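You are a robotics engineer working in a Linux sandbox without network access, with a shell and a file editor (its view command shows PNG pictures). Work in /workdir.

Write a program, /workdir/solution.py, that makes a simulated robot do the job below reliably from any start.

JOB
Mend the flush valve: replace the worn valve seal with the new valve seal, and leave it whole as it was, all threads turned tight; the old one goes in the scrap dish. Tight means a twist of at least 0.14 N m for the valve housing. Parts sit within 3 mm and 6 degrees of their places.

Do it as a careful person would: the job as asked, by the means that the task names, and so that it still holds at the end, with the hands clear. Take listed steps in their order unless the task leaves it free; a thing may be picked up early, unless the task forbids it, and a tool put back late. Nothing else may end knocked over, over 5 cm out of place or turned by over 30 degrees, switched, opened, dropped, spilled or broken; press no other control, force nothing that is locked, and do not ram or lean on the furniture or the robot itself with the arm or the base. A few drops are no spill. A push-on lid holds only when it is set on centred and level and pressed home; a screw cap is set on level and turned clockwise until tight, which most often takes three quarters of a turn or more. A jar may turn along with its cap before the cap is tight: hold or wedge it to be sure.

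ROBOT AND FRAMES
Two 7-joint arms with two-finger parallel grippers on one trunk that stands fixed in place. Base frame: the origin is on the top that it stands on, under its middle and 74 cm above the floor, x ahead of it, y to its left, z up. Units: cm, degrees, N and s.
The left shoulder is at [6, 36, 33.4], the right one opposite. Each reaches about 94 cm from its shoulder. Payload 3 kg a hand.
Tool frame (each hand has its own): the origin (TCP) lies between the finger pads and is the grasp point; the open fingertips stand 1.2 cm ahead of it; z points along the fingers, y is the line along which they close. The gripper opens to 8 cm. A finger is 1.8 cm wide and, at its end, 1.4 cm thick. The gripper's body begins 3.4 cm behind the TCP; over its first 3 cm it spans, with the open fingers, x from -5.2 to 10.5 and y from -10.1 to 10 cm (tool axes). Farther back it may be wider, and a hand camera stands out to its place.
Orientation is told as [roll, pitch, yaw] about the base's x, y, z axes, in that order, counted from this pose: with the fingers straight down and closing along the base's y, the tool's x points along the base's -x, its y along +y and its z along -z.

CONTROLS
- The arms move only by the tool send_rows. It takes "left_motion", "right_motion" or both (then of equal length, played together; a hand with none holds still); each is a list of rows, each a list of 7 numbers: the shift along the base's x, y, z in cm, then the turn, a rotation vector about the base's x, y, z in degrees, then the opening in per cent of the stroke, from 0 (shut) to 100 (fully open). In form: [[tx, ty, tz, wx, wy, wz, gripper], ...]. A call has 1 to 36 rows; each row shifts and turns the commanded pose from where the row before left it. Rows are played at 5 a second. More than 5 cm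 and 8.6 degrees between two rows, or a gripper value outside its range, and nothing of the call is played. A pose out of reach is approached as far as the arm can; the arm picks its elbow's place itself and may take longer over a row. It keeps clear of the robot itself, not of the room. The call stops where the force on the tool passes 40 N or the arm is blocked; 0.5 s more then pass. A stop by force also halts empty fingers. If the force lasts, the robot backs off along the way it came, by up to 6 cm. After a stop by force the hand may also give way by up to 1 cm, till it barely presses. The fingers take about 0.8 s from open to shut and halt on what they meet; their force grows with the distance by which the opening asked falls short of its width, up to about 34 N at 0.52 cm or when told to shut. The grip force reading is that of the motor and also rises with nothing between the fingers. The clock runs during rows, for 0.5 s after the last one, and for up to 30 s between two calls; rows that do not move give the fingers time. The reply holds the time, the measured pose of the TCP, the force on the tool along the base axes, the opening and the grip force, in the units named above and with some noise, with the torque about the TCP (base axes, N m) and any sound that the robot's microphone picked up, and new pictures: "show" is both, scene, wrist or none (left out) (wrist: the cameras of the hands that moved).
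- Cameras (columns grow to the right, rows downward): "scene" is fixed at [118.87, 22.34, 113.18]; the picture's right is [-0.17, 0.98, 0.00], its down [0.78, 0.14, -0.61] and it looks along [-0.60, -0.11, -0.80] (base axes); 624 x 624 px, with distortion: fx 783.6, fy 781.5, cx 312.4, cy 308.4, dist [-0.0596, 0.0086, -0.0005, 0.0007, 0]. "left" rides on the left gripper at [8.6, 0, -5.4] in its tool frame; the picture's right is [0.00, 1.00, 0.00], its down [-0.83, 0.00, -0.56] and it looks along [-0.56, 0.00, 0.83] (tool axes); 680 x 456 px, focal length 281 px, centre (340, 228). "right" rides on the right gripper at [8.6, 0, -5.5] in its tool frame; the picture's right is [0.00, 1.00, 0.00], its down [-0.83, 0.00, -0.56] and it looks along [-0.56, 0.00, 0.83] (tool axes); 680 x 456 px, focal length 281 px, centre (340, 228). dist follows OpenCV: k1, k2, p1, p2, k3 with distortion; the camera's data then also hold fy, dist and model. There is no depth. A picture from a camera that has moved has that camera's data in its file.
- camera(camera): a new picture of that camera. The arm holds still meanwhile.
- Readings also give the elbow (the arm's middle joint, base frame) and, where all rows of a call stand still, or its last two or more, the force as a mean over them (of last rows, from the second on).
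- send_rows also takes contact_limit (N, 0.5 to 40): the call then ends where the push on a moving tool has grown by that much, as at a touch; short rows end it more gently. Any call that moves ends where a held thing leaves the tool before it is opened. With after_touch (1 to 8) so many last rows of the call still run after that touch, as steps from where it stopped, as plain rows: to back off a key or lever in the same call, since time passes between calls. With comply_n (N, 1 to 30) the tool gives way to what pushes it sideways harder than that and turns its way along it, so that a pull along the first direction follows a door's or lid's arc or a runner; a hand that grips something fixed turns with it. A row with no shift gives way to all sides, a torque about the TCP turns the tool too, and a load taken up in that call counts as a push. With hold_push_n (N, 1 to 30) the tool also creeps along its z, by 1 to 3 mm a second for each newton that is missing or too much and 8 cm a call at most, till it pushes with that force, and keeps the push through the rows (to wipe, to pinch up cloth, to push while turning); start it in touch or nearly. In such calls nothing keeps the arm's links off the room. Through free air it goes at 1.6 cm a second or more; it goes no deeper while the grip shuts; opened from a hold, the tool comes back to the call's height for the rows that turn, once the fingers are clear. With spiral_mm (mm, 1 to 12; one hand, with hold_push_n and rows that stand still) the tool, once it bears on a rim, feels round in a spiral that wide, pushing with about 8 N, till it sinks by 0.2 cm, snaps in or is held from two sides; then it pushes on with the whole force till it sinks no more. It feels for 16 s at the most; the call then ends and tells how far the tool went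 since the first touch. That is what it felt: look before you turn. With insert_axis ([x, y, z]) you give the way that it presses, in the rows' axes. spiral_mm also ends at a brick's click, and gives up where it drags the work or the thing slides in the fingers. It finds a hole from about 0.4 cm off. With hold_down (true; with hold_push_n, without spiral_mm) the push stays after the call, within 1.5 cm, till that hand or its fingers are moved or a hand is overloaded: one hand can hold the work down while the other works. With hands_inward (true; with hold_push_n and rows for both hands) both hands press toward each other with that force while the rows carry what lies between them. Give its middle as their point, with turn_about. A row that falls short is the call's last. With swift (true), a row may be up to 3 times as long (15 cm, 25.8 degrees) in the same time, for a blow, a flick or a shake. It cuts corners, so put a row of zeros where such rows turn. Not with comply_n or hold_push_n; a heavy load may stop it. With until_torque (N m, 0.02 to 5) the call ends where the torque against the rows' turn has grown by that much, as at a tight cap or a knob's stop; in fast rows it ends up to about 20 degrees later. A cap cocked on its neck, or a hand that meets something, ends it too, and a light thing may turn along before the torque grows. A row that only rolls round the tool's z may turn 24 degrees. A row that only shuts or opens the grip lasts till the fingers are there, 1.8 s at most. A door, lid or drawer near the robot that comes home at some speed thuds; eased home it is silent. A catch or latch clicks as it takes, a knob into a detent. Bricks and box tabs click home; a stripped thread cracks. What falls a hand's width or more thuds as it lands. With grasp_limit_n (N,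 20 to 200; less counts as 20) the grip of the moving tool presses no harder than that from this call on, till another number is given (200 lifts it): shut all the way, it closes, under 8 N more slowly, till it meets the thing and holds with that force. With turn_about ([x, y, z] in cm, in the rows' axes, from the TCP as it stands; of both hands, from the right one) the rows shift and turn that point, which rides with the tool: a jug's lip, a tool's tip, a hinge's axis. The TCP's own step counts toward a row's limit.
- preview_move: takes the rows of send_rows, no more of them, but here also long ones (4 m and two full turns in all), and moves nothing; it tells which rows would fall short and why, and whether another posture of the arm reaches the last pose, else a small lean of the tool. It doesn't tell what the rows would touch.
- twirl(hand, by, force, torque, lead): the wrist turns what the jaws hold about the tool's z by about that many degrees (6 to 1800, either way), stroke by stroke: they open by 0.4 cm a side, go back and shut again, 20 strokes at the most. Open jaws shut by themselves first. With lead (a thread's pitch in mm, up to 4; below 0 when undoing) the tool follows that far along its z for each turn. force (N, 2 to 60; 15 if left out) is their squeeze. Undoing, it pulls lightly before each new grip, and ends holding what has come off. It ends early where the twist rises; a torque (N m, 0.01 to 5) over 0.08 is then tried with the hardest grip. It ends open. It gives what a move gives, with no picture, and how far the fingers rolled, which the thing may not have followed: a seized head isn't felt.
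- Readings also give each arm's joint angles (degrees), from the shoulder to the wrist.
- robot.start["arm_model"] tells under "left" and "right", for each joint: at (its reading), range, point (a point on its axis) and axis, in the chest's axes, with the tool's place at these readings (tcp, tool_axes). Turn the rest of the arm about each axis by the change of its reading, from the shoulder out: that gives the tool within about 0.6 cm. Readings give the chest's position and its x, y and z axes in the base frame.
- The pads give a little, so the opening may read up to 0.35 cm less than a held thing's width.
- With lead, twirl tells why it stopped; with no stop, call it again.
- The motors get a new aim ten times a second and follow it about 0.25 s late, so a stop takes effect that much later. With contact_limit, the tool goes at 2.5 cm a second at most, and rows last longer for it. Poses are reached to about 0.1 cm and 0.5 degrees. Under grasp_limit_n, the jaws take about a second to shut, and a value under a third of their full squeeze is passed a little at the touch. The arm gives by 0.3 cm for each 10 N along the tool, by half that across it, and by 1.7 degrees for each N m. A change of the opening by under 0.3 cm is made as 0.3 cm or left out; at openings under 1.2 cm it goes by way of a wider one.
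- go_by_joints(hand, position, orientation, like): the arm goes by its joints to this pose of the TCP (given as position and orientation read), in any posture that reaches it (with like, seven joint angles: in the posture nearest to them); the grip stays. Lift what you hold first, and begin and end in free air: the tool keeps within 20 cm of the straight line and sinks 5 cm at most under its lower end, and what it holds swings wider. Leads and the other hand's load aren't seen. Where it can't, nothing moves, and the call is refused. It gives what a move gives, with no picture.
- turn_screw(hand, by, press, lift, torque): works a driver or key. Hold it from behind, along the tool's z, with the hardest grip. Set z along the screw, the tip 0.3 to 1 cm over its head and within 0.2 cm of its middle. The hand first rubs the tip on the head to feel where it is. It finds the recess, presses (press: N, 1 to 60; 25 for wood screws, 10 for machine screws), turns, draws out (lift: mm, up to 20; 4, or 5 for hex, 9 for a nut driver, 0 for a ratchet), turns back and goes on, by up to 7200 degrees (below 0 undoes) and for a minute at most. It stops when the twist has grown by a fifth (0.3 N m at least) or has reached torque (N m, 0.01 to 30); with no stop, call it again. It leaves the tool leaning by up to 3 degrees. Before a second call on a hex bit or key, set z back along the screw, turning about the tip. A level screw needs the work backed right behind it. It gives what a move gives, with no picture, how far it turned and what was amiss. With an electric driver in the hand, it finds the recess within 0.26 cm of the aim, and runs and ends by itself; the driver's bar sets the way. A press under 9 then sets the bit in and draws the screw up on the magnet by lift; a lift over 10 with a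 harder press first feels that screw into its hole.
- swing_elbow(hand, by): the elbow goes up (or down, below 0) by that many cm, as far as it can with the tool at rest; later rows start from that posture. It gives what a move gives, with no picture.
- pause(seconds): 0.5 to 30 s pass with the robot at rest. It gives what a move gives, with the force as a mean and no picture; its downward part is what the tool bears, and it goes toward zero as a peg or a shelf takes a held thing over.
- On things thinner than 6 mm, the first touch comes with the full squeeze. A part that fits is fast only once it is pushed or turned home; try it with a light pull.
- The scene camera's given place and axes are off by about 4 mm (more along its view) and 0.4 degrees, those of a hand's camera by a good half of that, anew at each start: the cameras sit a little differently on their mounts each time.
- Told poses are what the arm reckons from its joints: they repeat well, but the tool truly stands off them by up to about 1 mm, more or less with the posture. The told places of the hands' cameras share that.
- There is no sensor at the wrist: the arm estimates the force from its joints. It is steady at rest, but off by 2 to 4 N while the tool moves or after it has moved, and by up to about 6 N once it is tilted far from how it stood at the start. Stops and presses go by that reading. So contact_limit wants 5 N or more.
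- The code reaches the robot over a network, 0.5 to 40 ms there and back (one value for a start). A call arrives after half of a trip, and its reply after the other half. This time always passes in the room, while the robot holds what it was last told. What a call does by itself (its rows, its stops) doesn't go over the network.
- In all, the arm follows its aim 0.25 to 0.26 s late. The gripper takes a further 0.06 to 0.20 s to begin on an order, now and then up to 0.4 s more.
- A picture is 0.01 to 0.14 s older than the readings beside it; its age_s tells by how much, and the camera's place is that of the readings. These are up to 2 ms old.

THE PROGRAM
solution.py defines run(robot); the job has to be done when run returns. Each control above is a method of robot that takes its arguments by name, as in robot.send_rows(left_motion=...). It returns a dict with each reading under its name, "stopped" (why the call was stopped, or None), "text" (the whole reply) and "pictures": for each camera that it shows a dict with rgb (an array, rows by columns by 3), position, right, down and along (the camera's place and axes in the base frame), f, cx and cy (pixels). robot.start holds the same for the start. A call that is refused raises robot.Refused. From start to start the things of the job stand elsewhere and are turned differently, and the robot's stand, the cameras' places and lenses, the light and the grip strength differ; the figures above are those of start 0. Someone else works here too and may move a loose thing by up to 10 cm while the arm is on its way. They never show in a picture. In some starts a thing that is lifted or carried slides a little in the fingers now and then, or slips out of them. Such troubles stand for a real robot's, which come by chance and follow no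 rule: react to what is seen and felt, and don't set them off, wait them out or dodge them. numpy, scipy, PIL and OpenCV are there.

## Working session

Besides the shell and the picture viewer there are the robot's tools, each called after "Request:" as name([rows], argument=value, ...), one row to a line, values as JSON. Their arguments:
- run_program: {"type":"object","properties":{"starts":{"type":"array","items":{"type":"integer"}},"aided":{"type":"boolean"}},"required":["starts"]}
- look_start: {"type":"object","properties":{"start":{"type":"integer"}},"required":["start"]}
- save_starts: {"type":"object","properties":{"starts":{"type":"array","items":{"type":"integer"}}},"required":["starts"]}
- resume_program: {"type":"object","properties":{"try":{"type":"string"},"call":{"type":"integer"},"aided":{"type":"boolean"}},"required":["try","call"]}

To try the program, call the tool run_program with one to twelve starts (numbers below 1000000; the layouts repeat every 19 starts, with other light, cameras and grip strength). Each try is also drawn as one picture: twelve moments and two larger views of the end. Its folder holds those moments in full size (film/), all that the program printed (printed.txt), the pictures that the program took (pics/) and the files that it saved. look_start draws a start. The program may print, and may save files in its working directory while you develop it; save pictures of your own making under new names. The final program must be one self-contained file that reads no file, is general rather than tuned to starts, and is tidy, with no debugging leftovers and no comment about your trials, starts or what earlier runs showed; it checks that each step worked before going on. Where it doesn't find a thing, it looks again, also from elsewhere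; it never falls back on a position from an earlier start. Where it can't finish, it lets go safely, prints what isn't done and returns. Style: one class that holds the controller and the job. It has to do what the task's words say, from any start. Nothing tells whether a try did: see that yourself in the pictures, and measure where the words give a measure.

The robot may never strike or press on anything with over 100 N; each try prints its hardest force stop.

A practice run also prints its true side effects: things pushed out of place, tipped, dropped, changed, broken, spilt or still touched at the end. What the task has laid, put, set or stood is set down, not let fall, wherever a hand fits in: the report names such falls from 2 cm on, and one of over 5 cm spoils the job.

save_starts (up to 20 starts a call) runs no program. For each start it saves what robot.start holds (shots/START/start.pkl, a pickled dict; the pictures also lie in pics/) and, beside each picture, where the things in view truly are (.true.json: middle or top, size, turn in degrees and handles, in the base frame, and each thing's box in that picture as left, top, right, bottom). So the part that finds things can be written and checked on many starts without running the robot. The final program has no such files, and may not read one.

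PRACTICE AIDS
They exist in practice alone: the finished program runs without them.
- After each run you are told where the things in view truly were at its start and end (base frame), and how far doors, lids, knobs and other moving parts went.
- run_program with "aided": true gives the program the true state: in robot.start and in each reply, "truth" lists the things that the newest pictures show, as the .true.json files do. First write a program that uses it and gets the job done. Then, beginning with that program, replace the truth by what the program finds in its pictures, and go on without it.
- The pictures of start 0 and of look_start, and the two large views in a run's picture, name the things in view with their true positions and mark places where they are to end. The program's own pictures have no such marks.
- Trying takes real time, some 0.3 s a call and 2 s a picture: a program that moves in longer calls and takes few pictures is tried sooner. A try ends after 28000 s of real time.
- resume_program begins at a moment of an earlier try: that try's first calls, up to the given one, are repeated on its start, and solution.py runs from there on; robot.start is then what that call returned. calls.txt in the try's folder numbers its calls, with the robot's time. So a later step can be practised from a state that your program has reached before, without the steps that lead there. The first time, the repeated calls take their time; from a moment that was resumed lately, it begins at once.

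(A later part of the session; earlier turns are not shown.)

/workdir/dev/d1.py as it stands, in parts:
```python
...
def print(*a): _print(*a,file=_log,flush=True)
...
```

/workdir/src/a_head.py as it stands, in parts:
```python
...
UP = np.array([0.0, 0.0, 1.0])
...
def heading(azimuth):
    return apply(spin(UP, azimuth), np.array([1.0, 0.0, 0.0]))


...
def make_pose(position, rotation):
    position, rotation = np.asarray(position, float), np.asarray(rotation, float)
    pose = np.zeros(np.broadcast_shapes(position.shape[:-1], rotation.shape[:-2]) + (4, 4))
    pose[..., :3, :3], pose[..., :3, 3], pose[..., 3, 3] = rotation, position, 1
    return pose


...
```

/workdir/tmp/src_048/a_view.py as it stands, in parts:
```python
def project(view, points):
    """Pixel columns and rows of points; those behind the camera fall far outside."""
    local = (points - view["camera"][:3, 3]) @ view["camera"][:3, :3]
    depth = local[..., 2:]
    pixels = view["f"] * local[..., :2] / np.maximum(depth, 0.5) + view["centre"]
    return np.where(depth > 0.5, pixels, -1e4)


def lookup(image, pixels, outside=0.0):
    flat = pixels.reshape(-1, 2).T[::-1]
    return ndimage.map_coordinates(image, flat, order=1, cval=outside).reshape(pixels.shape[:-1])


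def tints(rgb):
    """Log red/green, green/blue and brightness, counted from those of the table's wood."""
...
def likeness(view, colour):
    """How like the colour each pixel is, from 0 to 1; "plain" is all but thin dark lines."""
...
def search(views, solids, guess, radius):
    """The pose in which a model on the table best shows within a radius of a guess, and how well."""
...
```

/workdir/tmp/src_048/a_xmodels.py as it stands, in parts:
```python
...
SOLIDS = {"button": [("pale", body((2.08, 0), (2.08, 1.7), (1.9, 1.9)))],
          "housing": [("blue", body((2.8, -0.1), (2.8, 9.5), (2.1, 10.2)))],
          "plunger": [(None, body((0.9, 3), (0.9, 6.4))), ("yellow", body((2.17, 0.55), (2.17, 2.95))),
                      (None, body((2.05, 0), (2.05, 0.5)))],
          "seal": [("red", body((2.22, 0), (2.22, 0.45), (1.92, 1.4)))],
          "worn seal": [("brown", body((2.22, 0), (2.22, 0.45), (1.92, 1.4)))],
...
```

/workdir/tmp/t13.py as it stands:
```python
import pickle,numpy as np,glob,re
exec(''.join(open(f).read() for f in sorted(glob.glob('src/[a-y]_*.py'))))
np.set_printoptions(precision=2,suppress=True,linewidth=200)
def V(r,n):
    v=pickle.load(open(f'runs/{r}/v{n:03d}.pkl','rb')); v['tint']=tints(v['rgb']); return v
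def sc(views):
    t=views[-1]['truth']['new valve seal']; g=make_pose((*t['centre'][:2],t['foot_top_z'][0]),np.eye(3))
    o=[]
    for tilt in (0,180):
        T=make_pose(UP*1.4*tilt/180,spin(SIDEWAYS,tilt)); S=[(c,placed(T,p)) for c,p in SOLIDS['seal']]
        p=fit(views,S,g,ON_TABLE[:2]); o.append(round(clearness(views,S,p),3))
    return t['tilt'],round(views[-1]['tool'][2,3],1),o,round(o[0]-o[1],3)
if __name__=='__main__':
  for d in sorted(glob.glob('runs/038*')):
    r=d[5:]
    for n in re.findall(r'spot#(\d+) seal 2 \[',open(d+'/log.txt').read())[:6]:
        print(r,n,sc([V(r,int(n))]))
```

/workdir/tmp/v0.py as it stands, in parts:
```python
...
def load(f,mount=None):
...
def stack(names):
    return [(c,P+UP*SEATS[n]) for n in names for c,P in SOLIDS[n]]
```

Request:
run_program(starts=[59,60,61,62,65,66,68,69,70,71,72,75], aided=false)

```text
start 59: the program ran to its end; ended at 954 s after 603 calls; force stops 0; side effects: none; picture: runs/048_start59/film.png
truly, at the start (base frame, cm): valve base middle [9.1, 18.9, 6.9], turned -55.0 degrees; new valve seal middle [22.7, 36.3, 1.1], turned -78.0 degrees; valve housing middle [9.1, 18.9, 7.3], turned -55.0 degrees; flush button middle [9.1, 18.9, 13.4], turned -55.0 degrees; scrap dish top [19.9, -15.8, 0.4], turned 70.0 degrees; valve leaflet middle [45.5, -0.9, 13.3], turned -76.0 degrees; yellow t-shirt middle [40.9, 65.0, 4.2], its own corners (two of the hem, then the upper outer ends) [[40.8, 72.3, 0.5], [42.3, 65.0, 0.5], [31.5, 59.6, 0.5], [49.4, 69.9, 0.5]], the middle of its top edge [40.0, 57.0, 1.1], 19% lying open; small washing basket middle [41.0, 65.0, 4.3], turned -180.0 degrees; spares tray middle [22.7, 36.3, 0.6], turned -78.0 degrees
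truly, at the end (base frame, cm): valve base middle [9.2, 18.9, 6.9], turned -55.0 degrees; valve housing middle [9.2, 18.9, 7.3], turned 67.0 degrees; flush button middle [9.2, 18.9, 13.4], turned -55.0 degrees; worn valve seal middle [20.8, -16.0, 1.1], turned -142.0 degrees; scrap dish top [20.0, -15.7, 0.4], turned 69.0 degrees
Setback: no hand gets to work at the seal
The flush valve is mended.

start 60: the program ran to its end; ended at 789 s after 541 calls; force stops 0; side effects: none; picture: runs/048_start60/film.png
truly, at the start (base frame, cm): valve base middle [43.0, 8.7, 6.9], turned 98.0 degrees; new valve seal middle [17.7, -12.9, 1.1], turned 45.0 degrees; valve housing middle [43.0, 8.7, 7.3], turned 98.0 degrees; flush button middle [43.0, 8.7, 13.4], turned 98.0 degrees; scrap dish top [58.3, 24.4, 0.4], turned -110.0 degrees; valve leaflet middle [24.6, 24.5, 13.3], turned 31.0 degrees; scrap dish middle [58.3, 24.4, 1.1], turned 70.0 degrees
truly, at the end (base frame, cm): valve base middle [43.1, 8.4, 6.9], turned 98.0 degrees; new valve seal middle [43.2, 8.4, 4.1], turned 91.0 degrees; valve housing middle [43.1, 8.4, 7.3], turned 163.0 degrees; flush button middle [43.1, 8.4, 13.4], turned 96.0 degrees; worn valve seal middle [59.2, 25.0, 1.1], turned 39.0 degrees; scrap dish top [58.6, 24.2, 0.4], turned -110.0 degrees
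Setback: the button has moved
The flush valve is mended.

start 61: the program ran to its end; ended at 727 s after 495 calls; force stops 0; side effects: none; picture: runs/048_start61/film.png
truly, at the start (base frame, cm): valve base middle [40.2, -4.9, 6.9], turned 25.0 degrees; new valve seal middle [16.6, -14.4, 1.1], turned 43.0 degrees; valve housing middle [40.2, -4.9, 7.3], turned 25.0 degrees; flush button middle [40.2, -4.9, 13.4], turned 25.0 degrees; scrap dish top [65.1, 27.0, 0.4], turned -123.0 degrees; valve leaflet middle [29.0, 26.2, 13.3], turned 47.0 degrees; scrap dish middle [65.1, 27.0, 1.1], turned 57.0 degrees
truly, at the end (base frame, cm): valve base middle [40.4, -4.8, 6.9], turned 25.0 degrees; new valve seal middle [40.4, -4.8, 4.1], turned 164.0 degrees; valve plunger middle [40.4, -4.8, 8.0], turned 24.0 degrees; valve float middle [40.3, -4.7, 6.6], turned 25.0 degrees; valve housing middle [40.4, -4.8, 7.3], turned 171.0 degrees; flush button middle [40.4, -4.8, 13.4], turned 25.0 degrees; worn valve seal middle [65.1, 27.6, 1.1], turned 4.0 degrees; scrap dish top [64.9, 27.1, 0.4], turned -123.0 degrees
The flush valve is mended.

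start 62: the program ran to its end; ended at 962 s after 634 calls; force stops 0; side effects: fv housing is still touched; picture: runs/048_start62/film.png
truly, at the start (base frame, cm): valve base middle [6.8, 16.5, 6.9], turned -104.0 degrees; new valve seal middle [19.9, 40.4, 1.1], turned -77.0 degrees; valve housing middle [6.8, 16.5, 7.3], turned -104.0 degrees; flush button middle [6.8, 16.5, 13.4], turned -104.0 degrees; scrap dish top [17.9, -19.8, 0.4], turned 127.0 degrees; valve leaflet middle [45.5, 12.2, 13.3], turned -110.0 degrees; yellow t-shirt middle [40.9, 65.0, 4.2], its own corners (two of the hem, then the upper outer ends) [[40.8, 72.3, 0.5], [42.3, 65.0, 0.5], [31.5, 59.6, 0.5], [49.4, 69.9, 0.5]], the middle of its top edge [40.0, 57.0, 1.1], 19% lying open; small washing basket middle [41.0, 65.0, 4.3], turned -180.0 degrees
truly, at the end (base frame, cm): valve base middle [27.2, -66.0, 41.9], turned -17.0 degrees; valve housing middle [27.0, -66.0, 42.2], turned 55.0 degrees; flush button middle [24.0, -66.0, 47.5], turned -17.0 degrees; worn valve seal middle [18.2, -20.1, 1.1], turned 43.0 degrees; scrap dish top [17.9, -20.1, 0.4], turned 128.0 degrees
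truly, parts that move: teal gift box lid flap turns from 90 (shut) to 0 (open) degrees: 0 at the start, 0 to 0 on the way, 0 at the end; teal gift box right lid wing turns from 90 (shut) to 0 (open) degrees: 0 at the start, 0 to 0 on the way, 0 at the end; teal gift box lid turns from 90 (shut) to 0 (open) degrees: 0 at the start, 0 to 0 on the way, 0 at the end; teal gift box right back ear turns from 90 (shut) to 0 (open) degrees: 0 at the start, 0 to 0 on the way, 0 at the end; teal gift box back wall turns from 90 (shut) to 0 (open) degrees: -0 at the start, -0 to -0 on the way, -0 at the end; teal gift box right side turns from 90 (shut) to 0 (open) degrees: 0 at the start, 0 to 0 on the way, 0 at the end; teal gift box front wall turns from 90 (shut) to 0 (open) degrees: -0 at the start, -0 to -0 on the way, -0 at the end
Setback: the worn seal is not where it was
Setback: the hand does not get to its work
Setback: the hand does not get to its work
Setback: the hand does not get to its work
Setback: the hand does not get to its work
Setback: the hand does not get to its work
Setback: the hand does not get to its work
Setback: the hand does not get to its work
Setback: the hand does not get to its work
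Not done: stand the valve back in its place; take the hands clear.

start 65: the program ran to its end; ended at 890 s after 540 calls; force stops 1, the hardest at 45 N; side effects: none; picture: runs/048_start65/film.png
truly, at the start (base frame, cm): valve base middle [53.0, 8.9, 6.9], turned 95.0 degrees; new valve seal middle [23.6, -14.9, 1.1], turned 40.0 degrees; valve housing middle [53.0, 8.9, 7.3], turned 95.0 degrees; flush button middle [53.0, 8.9, 13.4], turned 95.0 degrees; scrap dish top [62.5, 26.8, 0.4], turned -123.0 degrees; scrap dish middle [62.5, 26.8, 1.1], turned 57.0 degrees; valve leaflet middle [25.0, 19.5, 13.3], turned 32.0 degrees
truly, at the end (base frame, cm): valve base middle [51.9, 7.6, 6.9], turned 78.0 degrees; valve housing middle [51.9, 7.6, 7.3], turned 110.0 degrees; flush button middle [51.9, 7.6, 13.4], turned 78.0 degrees; worn valve seal middle [62.5, 27.8, 1.1], turned 154.0 degrees; scrap dish top [62.3, 26.9, 0.4], turned -122.0 degrees
Setback: the left hand was stopped at its work: stopped in row 9 (left hand): the held thing left the tool; the commanded pose is now the measured one
The flush valve is mended.

start 66: the program ran to its end; ended at 833 s after 541 calls; force stops 0; side effects: none; picture: runs/048_start66/film.png
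truly, at the start (base frame, cm): valve base middle [35.6, 3.6, 6.9], turned 17.0 degrees; new valve seal middle [11.2, -18.6, 1.1], turned 8.0 degrees; valve housing middle [35.6, 3.6, 7.3], turned 17.0 degrees; flush button middle [35.6, 3.6, 13.4], turned 17.0 degrees; scrap dish top [51.7, 19.3, 0.4], turned -142.0 degrees; scrap dish middle [51.7, 19.3, 1.1], turned 38.0 degrees; valve leaflet middle [23.7, 24.0, 13.3], turned 59.0 degrees
truly, at the end (base frame, cm): valve base middle [35.2, 3.0, 6.9], turned 18.0 degrees; new valve seal middle [35.2, 3.1, 4.1], turned 107.0 degrees; valve plunger middle [35.1, 3.0, 8.0], turned 74.0 degrees; valve float middle [35.2, 3.0, 6.6], turned 74.0 degrees; valve housing middle [35.2, 3.0, 7.3], turned 144.0 degrees; flush button middle [35.2, 3.0, 13.4], turned 17.0 degrees; worn valve seal middle [51.8, 20.0, 1.1], turned -1.0 degrees; scrap dish top [51.6, 19.1, 0.4], turned -142.0 degrees
The flush valve is mended.

start 68: the program ran to its end; ended at 703 s after 465 calls; force stops 0; side effects: none; picture: runs/048_start68/film.png
truly, at the start (base frame, cm): valve base middle [52.6, -14.5, 6.9], turned 105.0 degrees; new valve seal middle [45.1, -35.7, 1.1], turned 99.0 degrees; valve housing middle [52.6, -14.5, 7.3], turned 105.0 degrees; flush button middle [52.6, -14.5, 13.4], turned 105.0 degrees; scrap dish top [43.6, 16.0, 0.4], turned -109.0 degrees; spares tray middle [45.1, -35.7, 0.6], turned 99.0 degrees; scrap dish middle [43.6, 16.0, 1.1], turned 71.0 degrees
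truly, at the end (base frame, cm): valve base middle [52.6, -13.6, 6.9], turned 94.0 degrees; new valve seal middle [52.7, -13.6, 4.1], turned 141.0 degrees; valve plunger middle [52.6, -13.7, 8.0], turned 112.0 degrees; valve float middle [52.6, -13.7, 6.6], turned 111.0 degrees; valve housing middle [52.6, -13.6, 7.3], turned 176.0 degrees; flush button middle [52.6, -13.6, 13.4], turned 94.0 degrees; worn valve seal middle [43.8, 15.0, 1.1], turned 166.0 degrees; scrap dish top [43.2, 15.6, 0.4], turned -110.0 degrees; yellow t-shirt middle [24.1, -59.9, 4.2], its own corners (two of the hem, then the upper outer ends) [[24.1, -67.3, 0.5], [22.7, -60.0, 0.5], [33.4, -54.6, 0.5], [15.6, -64.9, 0.5]], the middle of its top edge [25.0, -52.0, 1.1], 19% lying open; small washing basket middle [24.0, -60.0, 4.3], turned 0.0 degrees
The flush valve is mended.

start 69: the program ran to its end; ended at 769 s after 514 calls; force stops 0; side effects: none; picture: runs/048_start69/film.png
truly, at the start (base frame, cm): valve base middle [38.9, 10.3, 6.9], turned 6.0 degrees; new valve seal middle [18.7, -14.6, 1.1], turned 71.0 degrees; valve housing middle [38.9, 10.3, 7.3], turned 6.0 degrees; flush button middle [38.9, 10.3, 13.4], turned 6.0 degrees; scrap dish top [60.2, 26.5, 0.4], turned -113.0 degrees; scrap dish middle [60.2, 26.5, 1.1], turned 67.0 degrees; valve leaflet middle [23.2, 24.0, 13.3], turned 43.0 degrees
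truly, at the end (base frame, cm): valve base middle [38.9, 10.3, 6.9], turned 6.0 degrees; valve housing middle [38.9, 10.3, 7.3], turned 75.0 degrees; flush button middle [38.9, 10.3, 13.4], turned 6.0 degrees; worn valve seal middle [59.9, 27.1, 1.1], turned -15.0 degrees; scrap dish top [59.8, 26.5, 0.4], turned -112.0 degrees
The flush valve is mended.

start 70: the program ran to its end; ended at 782 s after 524 calls; force stops 0; side effects: none; picture: runs/048_start70/film.png
truly, at the start (base frame, cm): valve base middle [44.1, 1.4, 6.9], turned 61.0 degrees; new valve seal middle [11.4, -17.5, 1.1], turned 13.0 degrees; valve housing middle [44.1, 1.4, 7.3], turned 61.0 degrees; flush button middle [44.1, 1.4, 13.4], turned 61.0 degrees; scrap dish top [54.5, 16.8, 0.4], turned -115.0 degrees; scrap dish middle [54.5, 16.8, 1.1], turned 65.0 degrees; valve leaflet middle [22.8, 19.1, 13.3], turned 60.0 degrees
truly, at the end (base frame, cm): valve base middle [43.8, 0.9, 6.9], turned 45.0 degrees; valve housing middle [43.8, 0.9, 7.3], turned 129.0 degrees; flush button middle [43.8, 0.9, 13.4], turned 45.0 degrees; worn valve seal middle [55.0, 17.3, 1.1], turned 56.0 degrees; scrap dish top [54.6, 16.8, 0.4], turned -115.0 degrees
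Setback: the seal has slid in the fingers
The flush valve is mended.

start 71: the program ran to its end; ended at 478 s after 336 calls; force stops 0; side effects: none; picture: runs/048_start71/film.png
truly, at the start (base frame, cm): valve base middle [48.3, -7.7, 6.9], turned 98.0 degrees; new valve seal middle [53.0, -37.9, 1.1], turned 119.0 degrees; valve housing middle [48.3, -7.7, 7.3], turned 98.0 degrees; flush button middle [48.3, -7.7, 13.4], turned 98.0 degrees; scrap dish top [20.4, 3.2, 0.4], turned -41.0 degrees; spares tray middle [53.0, -37.9, 0.6], turned 119.0 degrees; yellow t-shirt middle [59.4, -67.8, 4.2], its own corners (two of the hem, then the upper outer ends) [[64.6, -72.9, 0.5], [58.5, -68.8, 0.5], [62.3, -57.4, 0.5], [56.9, -77.2, 0.5]], the middle of its top edge [54.5, -61.5, 1.1], 19% lying open
truly, at the end (base frame, cm): valve base middle [48.2, -7.7, 6.9], turned 101.0 degrees; new valve seal middle [53.0, -37.9, 1.1], turned 119.0 degrees; valve plunger middle [39.0, 9.0, 3.2], turned 121.0 degrees; valve float middle [39.0, 9.1, 1.8], turned 121.0 degrees; valve housing middle [73.4, -31.7, 5.1], turned 170.0 degrees; flush button middle [64.6, -19.4, 1.0], turned 90.0 degrees; worn valve seal middle [21.8, 3.5, 1.1], turned -162.0 degrees; scrap dish top [20.3, 3.5, 0.4], turned -42.0 degrees
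Setback: the worn seal is not where it was
Setback: the right hand has missed the worn seal
Setback: the right hand has missed the worn seal
Setback: the right hand has missed the worn seal
Setback: the worn seal is not where it was
Setback: the worn seal is not where it was
Setback: the worn seal is not where it was
Not done: lay the worn seal in the scrap dish; put the new seal on; push the seal home with the plunger; set the housing on; turn the housing tight; press the button on; stand the valve back in its place; take the hands clear.

start 72: the program ran to its end; ended at 873 s after 581 calls; force stops 0; side effects: none; picture: runs/048_start72/film.png
truly, at the start (base frame, cm): valve base middle [21.4, 17.5, 6.9], turned -158.0 degrees; new valve seal middle [20.4, 42.4, 1.1], turned -123.0 degrees; valve housing middle [21.4, 17.5, 7.3], turned -158.0 degrees; flush button middle [21.4, 17.5, 13.4], turned -158.0 degrees; scrap dish top [18.2, -19.7, 0.4], turned 88.0 degrees; valve leaflet middle [45.8, 14.4, 13.3], turned -72.0 degrees; yellow t-shirt middle [40.9, 64.9, 4.2], its own corners (two of the hem, then the upper outer ends) [[40.9, 72.3, 0.5], [42.3, 65.0, 0.5], [31.6, 59.6, 0.5], [49.4, 69.9, 0.5]], the middle of its top edge [40.0, 57.0, 1.1], 19% lying open; small washing basket middle [41.0, 65.0, 4.3], turned 180.0 degrees; spares tray middle [20.4, 42.4, 0.6], turned -123.0 degrees
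truly, at the end (base frame, cm): valve base middle [21.1, 17.5, 6.9], turned -159.0 degrees; valve housing middle [21.1, 17.5, 7.3], turned -107.0 degrees; flush button middle [21.1, 17.5, 13.4], turned -158.0 degrees; worn valve seal middle [18.2, -18.8, 1.1], turned 154.0 degrees; scrap dish top [18.0, -19.6, 0.4], turned 87.0 degrees; yellow t-shirt middle [40.9, 64.9, 4.2], its own corners (two of the hem, then the upper outer ends) [[40.9, 72.3, 0.5], [42.3, 65.0, 0.5], [31.6, 59.6, 0.5], [49.4, 69.9, 0.5]], the middle of its top edge [40.0, 57.0, 1.1], 19% lying open
The flush valve is mended.

start 75: the program ran to its end; ended at 859 s after 562 calls; force stops 0; side effects: none; picture: runs/048_start75/film.png
truly, at the start (base frame, cm): valve base middle [27.8, 3.9, 6.9], turned 78.0 degrees; new valve seal middle [14.5, -10.7, 1.1], turned 52.0 degrees; valve housing middle [27.8, 3.9, 7.3], turned 78.0 degrees; flush button middle [27.8, 3.9, 13.4], turned 78.0 degrees; scrap dish top [54.7, 27.0, 0.4], turned -121.0 degrees; scrap dish middle [54.7, 27.0, 1.1], turned 59.0 degrees; valve leaflet middle [22.9, 25.2, 13.3], turned 47.0 degrees
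truly, at the end (base frame, cm): valve base middle [27.8, 4.0, 6.9], turned 77.0 degrees; valve housing middle [27.8, 4.0, 7.3], turned 146.0 degrees; flush button middle [27.8, 4.0, 13.4], turned 78.0 degrees; worn valve seal middle [55.5, 27.6, 1.1], turned 14.0 degrees; scrap dish top [54.8, 27.0, 0.4], turned -122.0 degrees
Setback: the seal does not slide down the rod
The flush valve is mended.
```

```bash
cd /workdir && ls runs/048_start71 runs/048_start71/pics | head -120; tail -n 5 runs/048_start71/calls.txt
```

```text
runs/048_start71:
calls.txt
film
film.png
pics
printed.txt
solution.py

runs/048_start71/pics:
000_left.json
000_left.png
000_right.json
000_right.png
000_scene.json
000_scene.png
008_right.json
008_right.png
012_right.json
012_right.png
015_right.json
015_right.png
021_left.json
021_left.png
025_left.json
025_left.png
028_left.json
028_left.png
035_left.json
035_left.png
040_right.json
040_right.png
049_right.json
049_right.png
057_right.json
057_right.png
058_right.json
058_right.png
060_right.json
060_right.png
070_right.json
070_right.png
077_right.json
077_right.png
081_right.json
081_right.png
084_right.json
084_right.png
095_right.json
095_right.png
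106_right.json
106_right.png
115_right.json
115_right.png
124_right.json
124_right.png
133_right.json
133_right.png
142_right.json
142_right.png
151_right.json
151_right.png
160_right.json
160_right.png
169_right.json
169_right.png
173_right.json
173_right.png
176_right.json
176_right.png
181_right.json
181_right.png
187_right.json
187_right.png
193_left.json
193_left.png
196_left.json
196_left.png
202_left.json
202_left.png
206_left.json
206_left.png
213_left.json
213_left.png
216_left.json
216_left.png
220_right.json
220_right.png
223_right.json
223_right.png
263_right.json
263_right.png
264_right.json
264_right.png
270_right.json
270_right.png
274_right.json
274_right.png
277_right.json
277_right.png
280_right.json
280_right.png
284_right.json
284_right.png
289_right.json
289_right.png
292_right.json
292_right.png
295_right.json
295_right.png
305_right.json
305_right.png
308_right.json
308_right.png
317_right.json
317_right.png
321_right.json
321_right.png
330_right.json
330_right.png
334_right.json
332 469.2 s preview_move
333 469.2 s camera
334 477.2 s send_rows
335 477.9 s send_rows
336 477.9 s preview_move
```

View /workdir/runs/048_start71/film.png

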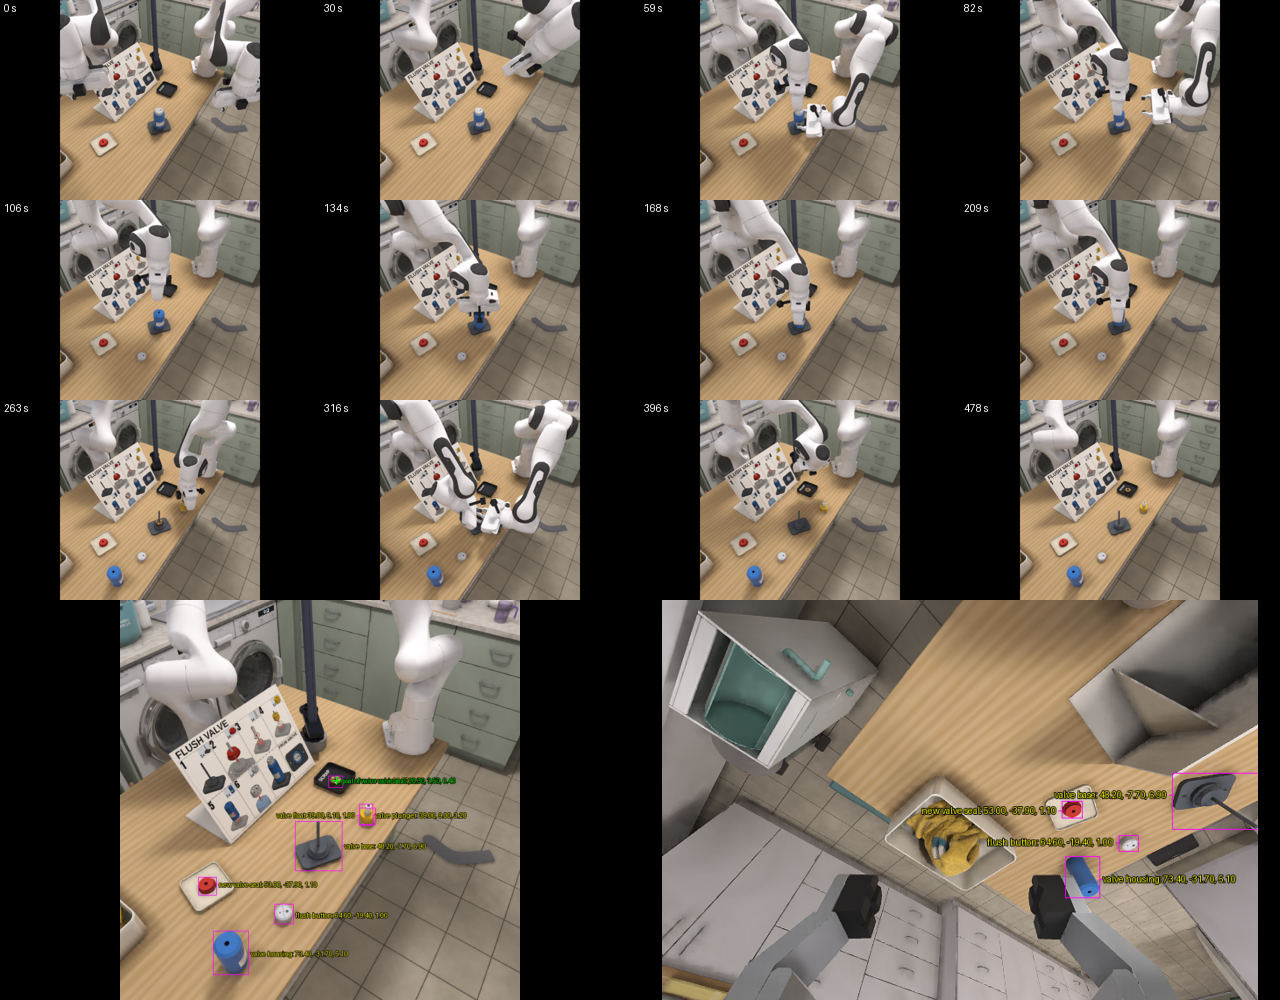

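View /workdir/runs/048_start62/film.png

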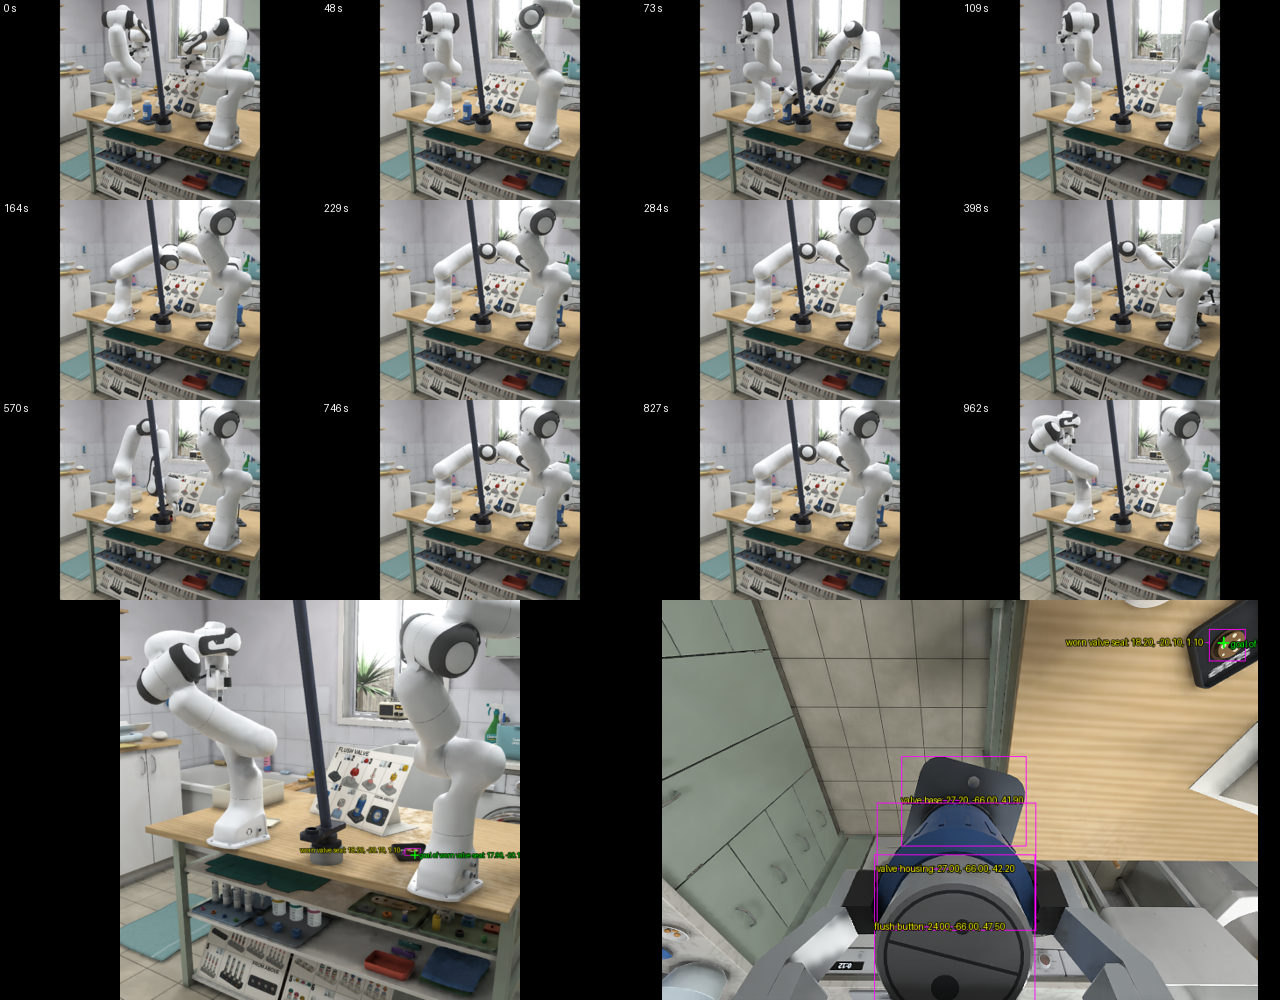

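```bash
cd /workdir && cat > tmp/pv.py <<'E'
import sys,cv2,numpy as np,glob
# pv.py out cols run:n[:x0,y0,x1,y1] ... from pics/
ims=[]
for a in sys.argv[3:]:
    p=a.split(':'); im=cv2.imread(glob.glob(f'runs/{p[0]}/pics/{int(p[1]):03d}_*.png')[0])
    if len(p)>2:
        x0,y0,x1,y1=map(int,p[2].split(',')); im=im[y0:y1,x0:x1]
    im=cv2.resize(im,(600,int(600*im.shape[0]/im.shape[1])),interpolation=cv2.INTER_CUBIC).copy()
    cv2.putText(im,a,(5,15),0,.5,(0,255,0),1); ims.append(im)
c=int(sys.argv[2]); H=max(i.shape[0] for i in ims)
ims=[np.pad(i,((0,H-i.shape[0]),(0,0),(0,0))) for i in ims]
while len(ims)%c: ims.append(ims[0]*0)
cv2.imwrite(sys.argv[1],np.vstack([np.hstack(ims[i:i+c]) for i in range(0,len(ims),c)]))
E
r=048_start71; python3 tmp/pv.py tmp/o.png 3 $r:263 $r:270 $r:274 $r:277 $r:280 $r:284 $r:289 $r:292 $r:295; cat runs/$r/pics/270_right.json; ls runs/048_start62/pics | grep png | tr '\n' ' '; tail -n 30 runs/048_start62/calls.txt
```

```text
{"position": [19.3, 3.33, 23.87], "right": [0.0567, 0.9984, -0.001], "down": [0.9809, -0.0558, -0.186], "along": [-0.1858, 0.0096, -0.9826], "f": 281.3, "cx": 340.0, "cy": 228.0, "age_s": 0.138}000_left.png 000_right.png 000_scene.png 008_right.png 012_right.png 015_right.png 021_left.png 025_left.png 028_left.png 044_right.png 047_right.png 070_right.png 078_right.png 083_right.png 089_left.png 098_left.png 106_left.png 107_left.png 109_left.png 121_left.png 128_left.png 133_left.png 136_left.png 150_left.png 161_left.png 171_left.png 181_left.png 191_left.png 201_left.png 211_left.png 221_left.png 230_left.png 234_left.png 236_left.png 241_left.png 248_left.png 251_left.png 254_left.png 259_left.png 264_left.png 270_left.png 277_right.png 281_left.png 285_left.png 324_left.png 325_left.png 331_left.png 335_left.png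 338_left.png 341_left.png 344_left.png 348_left.png 356_left.png 357_left.png 363_left.png 373_right.png 376_right.png 381_right.png 386_right.png 392_right.png 400_left.png 403_left.png 409_left.png 413_left.png 420_left.png 448_left.png 451_left.png 452_left.png 455_left.png 465_left.png 468_left.png 473_left.png 477_left.png 491_left.png 495_left.png 496_left.png 499_left.png 502_left.png 507_left.png 511_left.png 522_left.png 523_left.png 526_left.png 529_left.png 546_left.png 558_left.png 569_left.png 582_left.png 593_left.png 605_left.png 616_left.png 627_left.png 639_left.png 645_left.png 648_left.png 653_left.png 657_left.png 669_left.png 670_left.png 676_right.png 679_right.png 605 896.5 s camera
606 898.5 s send_rows
607 899.6 s send_rows
608 900.5 s send_rows
609 903.0 s send_rows
610 904.1 s send_rows
611 921.8 s send_rows
612 926.5 s send_rows
613 927.6 s send_rows
614 928.7 s send_rows
615 930.2 s send_rows
616 930.2 s camera
617 930.4 s camera
618 938.8 s send_rows
619 941.7 s send_rows
620 941.7 s preview_move
621 945.0 s send_rows
622 945.1 s preview_move
623 945.1 s camera
624 946.3 s send_rows
625 947.8 s send_rows
626 947.9 s camera
627 949.1 s send_rows
628 951.8 s send_rows
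629 953.1 s send_rows
630 955.0 s send_rows
631 957.1 s send_rows
632 958.8 s send_rows
633 962.1 s send_rows
634 962.1 s preview_move
```

View /workdir/tmp/o.png

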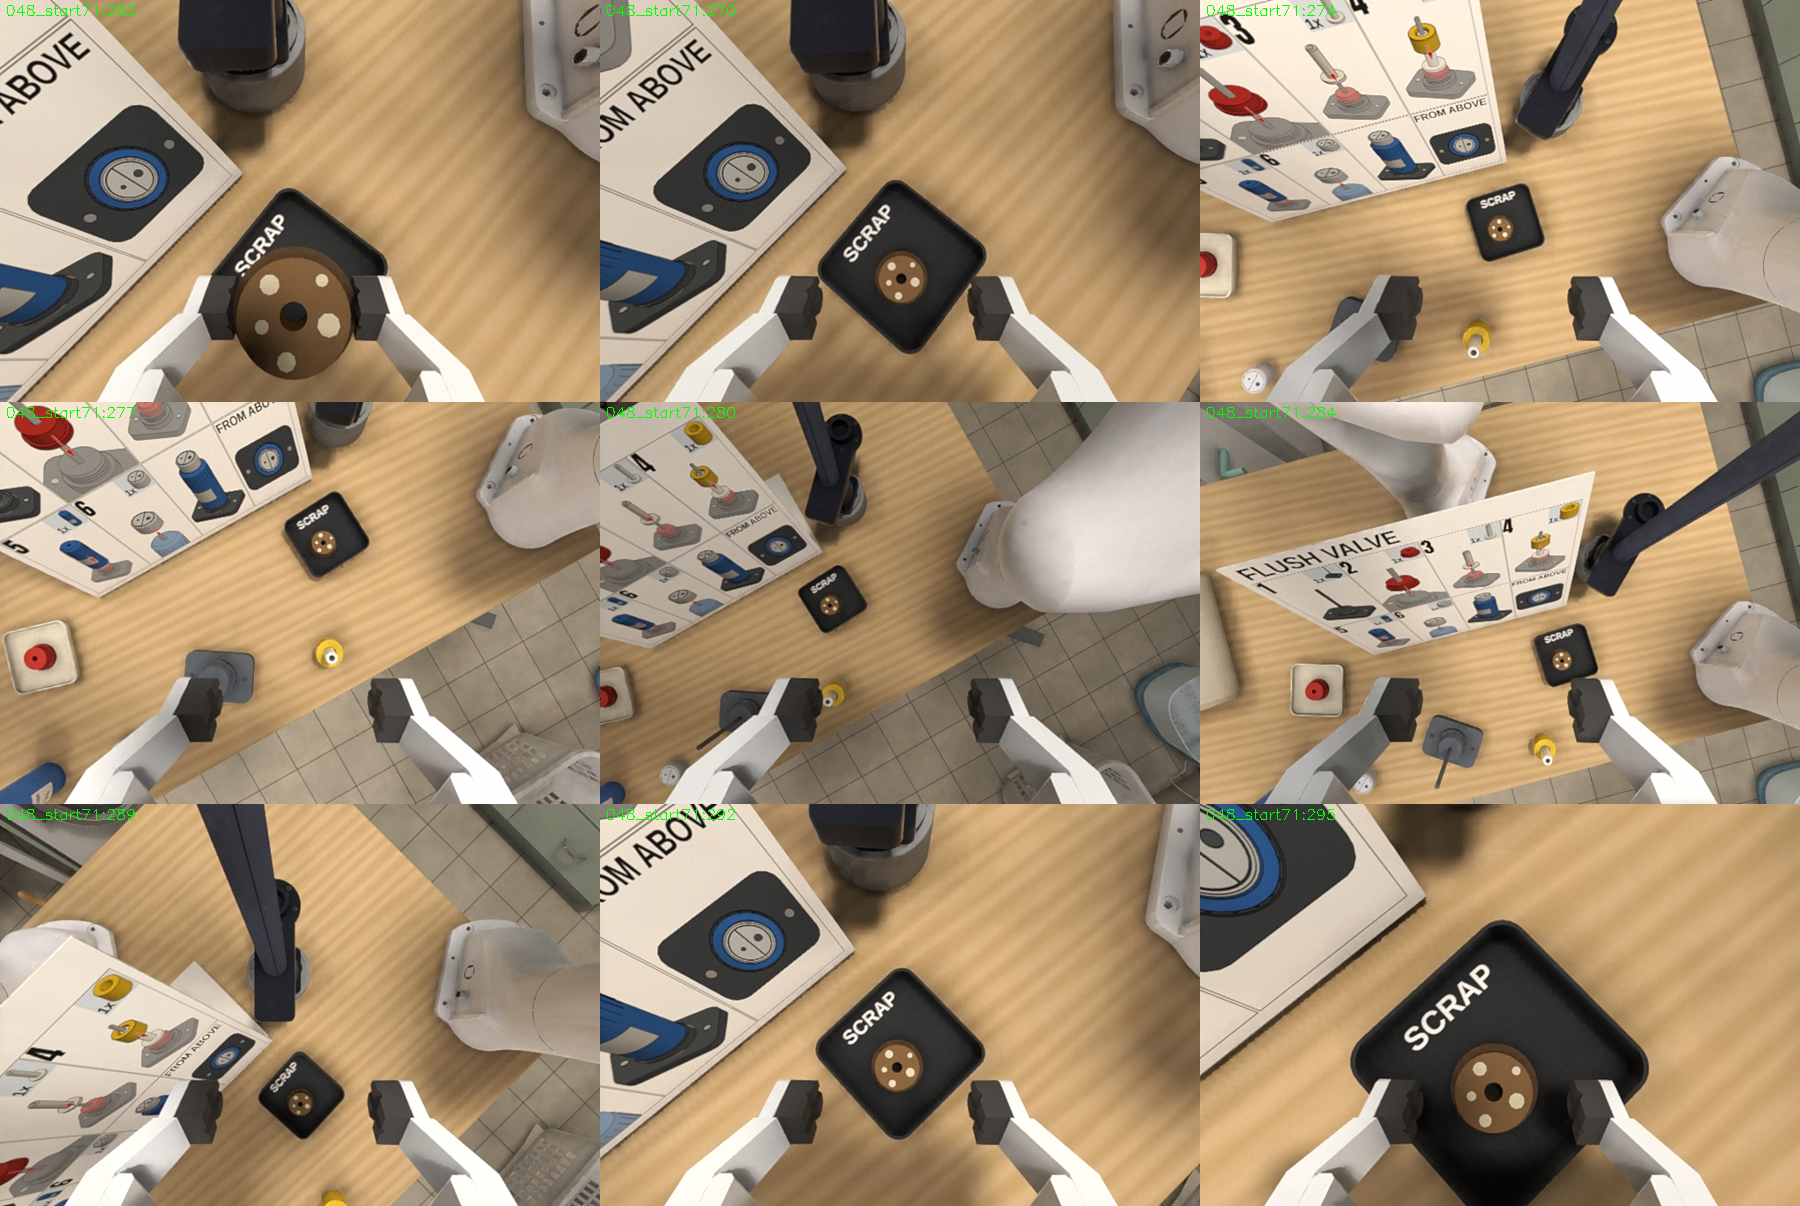

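```bash
cd /workdir && cat > tmp/t18.py <<'E'
exec(open('tmp/t13.py').read().split("def sc(")[0])
import json,os
def P(r,n):
    f=glob.glob(f'runs/{r}/pics/{n:03d}_*.png')[0]; rgb=cv2.imread(f)[:,:,::-1].copy(); d=json.load(open(f[:-3]+'json'))
    return dict(camera=make_pose(d['position'],np.transpose([d[k] for k in('right','down','along')])),f=d['f'],centre=np.array([d['cx'],d['cy']]),rgb=rgb,tint=tints(rgb),hidden=np.zeros(rgb.shape[:2],np.uint8))
def ring(v,p):
    pts=p+UP*1.4+np.array([1.55,1.7])[:,None,None]*heading(np.arange(0,360,10)); px=project(v,pts)
    T=np.stack([lookup(v['tint'][...,k],px) for k in range(3)],-1).reshape(-1,3); return np.median(T,0),np.median(lookup(likeness(v,'brown'),px))
if __name__=='__main__':
  for d in sorted(glob.glob('runs/03[238]*')):
    r=d[5:]
    if not os.path.exists(d+'/log.txt'): continue
    for n in re.findall(r'spot#(\d+) worn seal',open(d+'/log.txt').read())[:1]:
        v=V(r,int(n)); t=v['truth']['worn valve seal']; p=np.array([*t['centre'][:2],0.4])
        print(r,n,*ring(v,p),round(float(search([v],SOLIDS['worn seal'],make_pose(p,np.eye(3)),2)[1]),2))
  for r,ns,p in (('048_start71',(270,274,277,289,292,295),(21.8,3.5,.4)),('048_start62',(331,335,338,341),(18.2,-20.1,.4))):
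    for n in ns:
        v=P(r,n); p=np.array(p); print(r,n,*ring(v,p),round(float(search([v],SOLIDS['worn seal'],make_pose(p,np.eye(3)),2)[1]),2))
E
python3 tmp/t18.py
```

```text
032_start1 237 [ 0.09  0.07 -0.46] 0.46696785 0.71
032_start14 212 [ 0.09  0.07 -0.48] 0.48139808 0.74
032_start15 241 [ 0.08  0.06 -0.36] 0.3300446 0.62
032_start2 290 [ 0.09  0.06 -0.35] 0.34004503 0.54
032_start7 228 [ 0.1   0.06 -0.44] 0.4548545 0.72
033_start21 237 [ 0.09  0.08 -0.65] 0.74466527 0.85
033_start22 218 [ 0.09  0.07 -0.43] 0.44790816 0.71
033_start27 318 [ 0.08  0.06 -0.88] 0.86892194 0.84
033_start28 273 [ 0.09  0.07 -0.81] 0.88623846 0.84
033_start30 212 [ 0.1   0.07 -0.52] 0.5950974 0.75
033_start31 232 [ 0.08  0.07 -0.94] 0.8866106 0.8
038_start24 262 [ 0.08  0.07 -0.43] 0.42726082 0.68
038_start37 231 [ 0.07  0.06 -0.95] 0.8668472 0.76
038_start38 218 [ 0.1   0.08 -0.83] 0.9090011 0.84
038_start39 233 [ 0.09  0.06 -0.47] 0.48944578 0.7
038_start41 285 [ 0.09  0.08 -0.87] 0.91219056 0.83
038_start44 211 [ 0.08  0.06 -0.45] 0.43352044 0.73
038_start45 218 [ 0.09  0.08 -0.45] 0.4577858 0.68
038_start48 213 [ 0.09  0.07 -0.69] 0.7709711 0.83
038_start51 214 [ 0.08  0.07 -0.9 ] 0.90721947 0.8
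038_start54 215 [ 0.08  0.06 -1.01] 0.8943317 0.76
038_start55 209 [ 0.08  0.05 -1.03] 0.8484354 0.76
048_start71 270 [ 0.09  0.05 -0.37] 0.35646018 0.51
048_start71 274 [ 0.07  0.02 -0.36] 0.30613726 0.27
048_start71 277 [ 0.07  0.03 -0.39] 0.33708206 0.39
048_start71 289 [ 0.06  0.02 -0.74] 0.6997418 0.66
048_start71 292 [ 0.09  0.06 -0.37] 0.3540243 0.5
048_start71 295 [ 0.09  0.07 -0.55] 0.6027546 0.65
048_start62 331 [ 0.01 -0.08 -0.8 ] 0.16932738 0.61
048_start62 335 [ 0.01 -0.06 -0.53] 0.2136837 0.28
048_start62 338 [ 0.01 -0.07 -0.58] 0.19484794 0.44
048_start62 341 [-0.02 -0.1  -0.53] 0.100557566 0.47
```

```bash
cd /workdir && r=048_start62; python3 tmp/pv.py tmp/o.png 3 $r:325 $r:331 $r:335 $r:338 $r:341 $r:344 $r:348 $r:356 $r:363 $r:669 $r:676 $r:679; grep -n "" runs/$r/calls.txt | sed -n '300,345p' | cut -d: -f2 | tr '\n' ';'
```

```text
300 465.8 s preview_move;301 465.8 s camera;302 469.2 s send_rows;303 469.3 s preview_move;304 469.3 s camera;305 470.2 s send_rows;306 472.0 s send_rows;307 472.0 s camera;308 473.1 s send_rows;309 474.5 s send_rows;310 475.6 s send_rows;311 476.9 s send_rows;312 478.8 s send_rows;313 480.3 s send_rows;314 480.3 s preview_move;315 480.3 s camera;316 480.4 s camera;317 482.1 s send_rows;318 483.6 s send_rows;319 486.0 s send_rows;320 487.1 s send_rows;321 489.0 s send_rows;322 489.0 s camera;323 490.6 s send_rows;324 493.1 s go_by_joints;325 495.9 s go_by_joints;326 497.5 s send_rows;327 497.5 s preview_move;328 506.1 s send_rows;329 510.4 s send_rows;330 510.4 s preview_move;331 510.4 s camera;332 511.8 s send_rows;333 513.5 s send_rows;334 513.5 s camera;335 514.7 s send_rows;336 516.2 s send_rows;337 517.9 s send_rows;338 519.7 s send_rows;339 519.7 s camera;340 521.6 s send_rows;341 540.6 s send_rows;342 540.6 s preview_move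;343 540.6 s camera;344 542.4 s send_rows;345 543.9 s send_rows;
```

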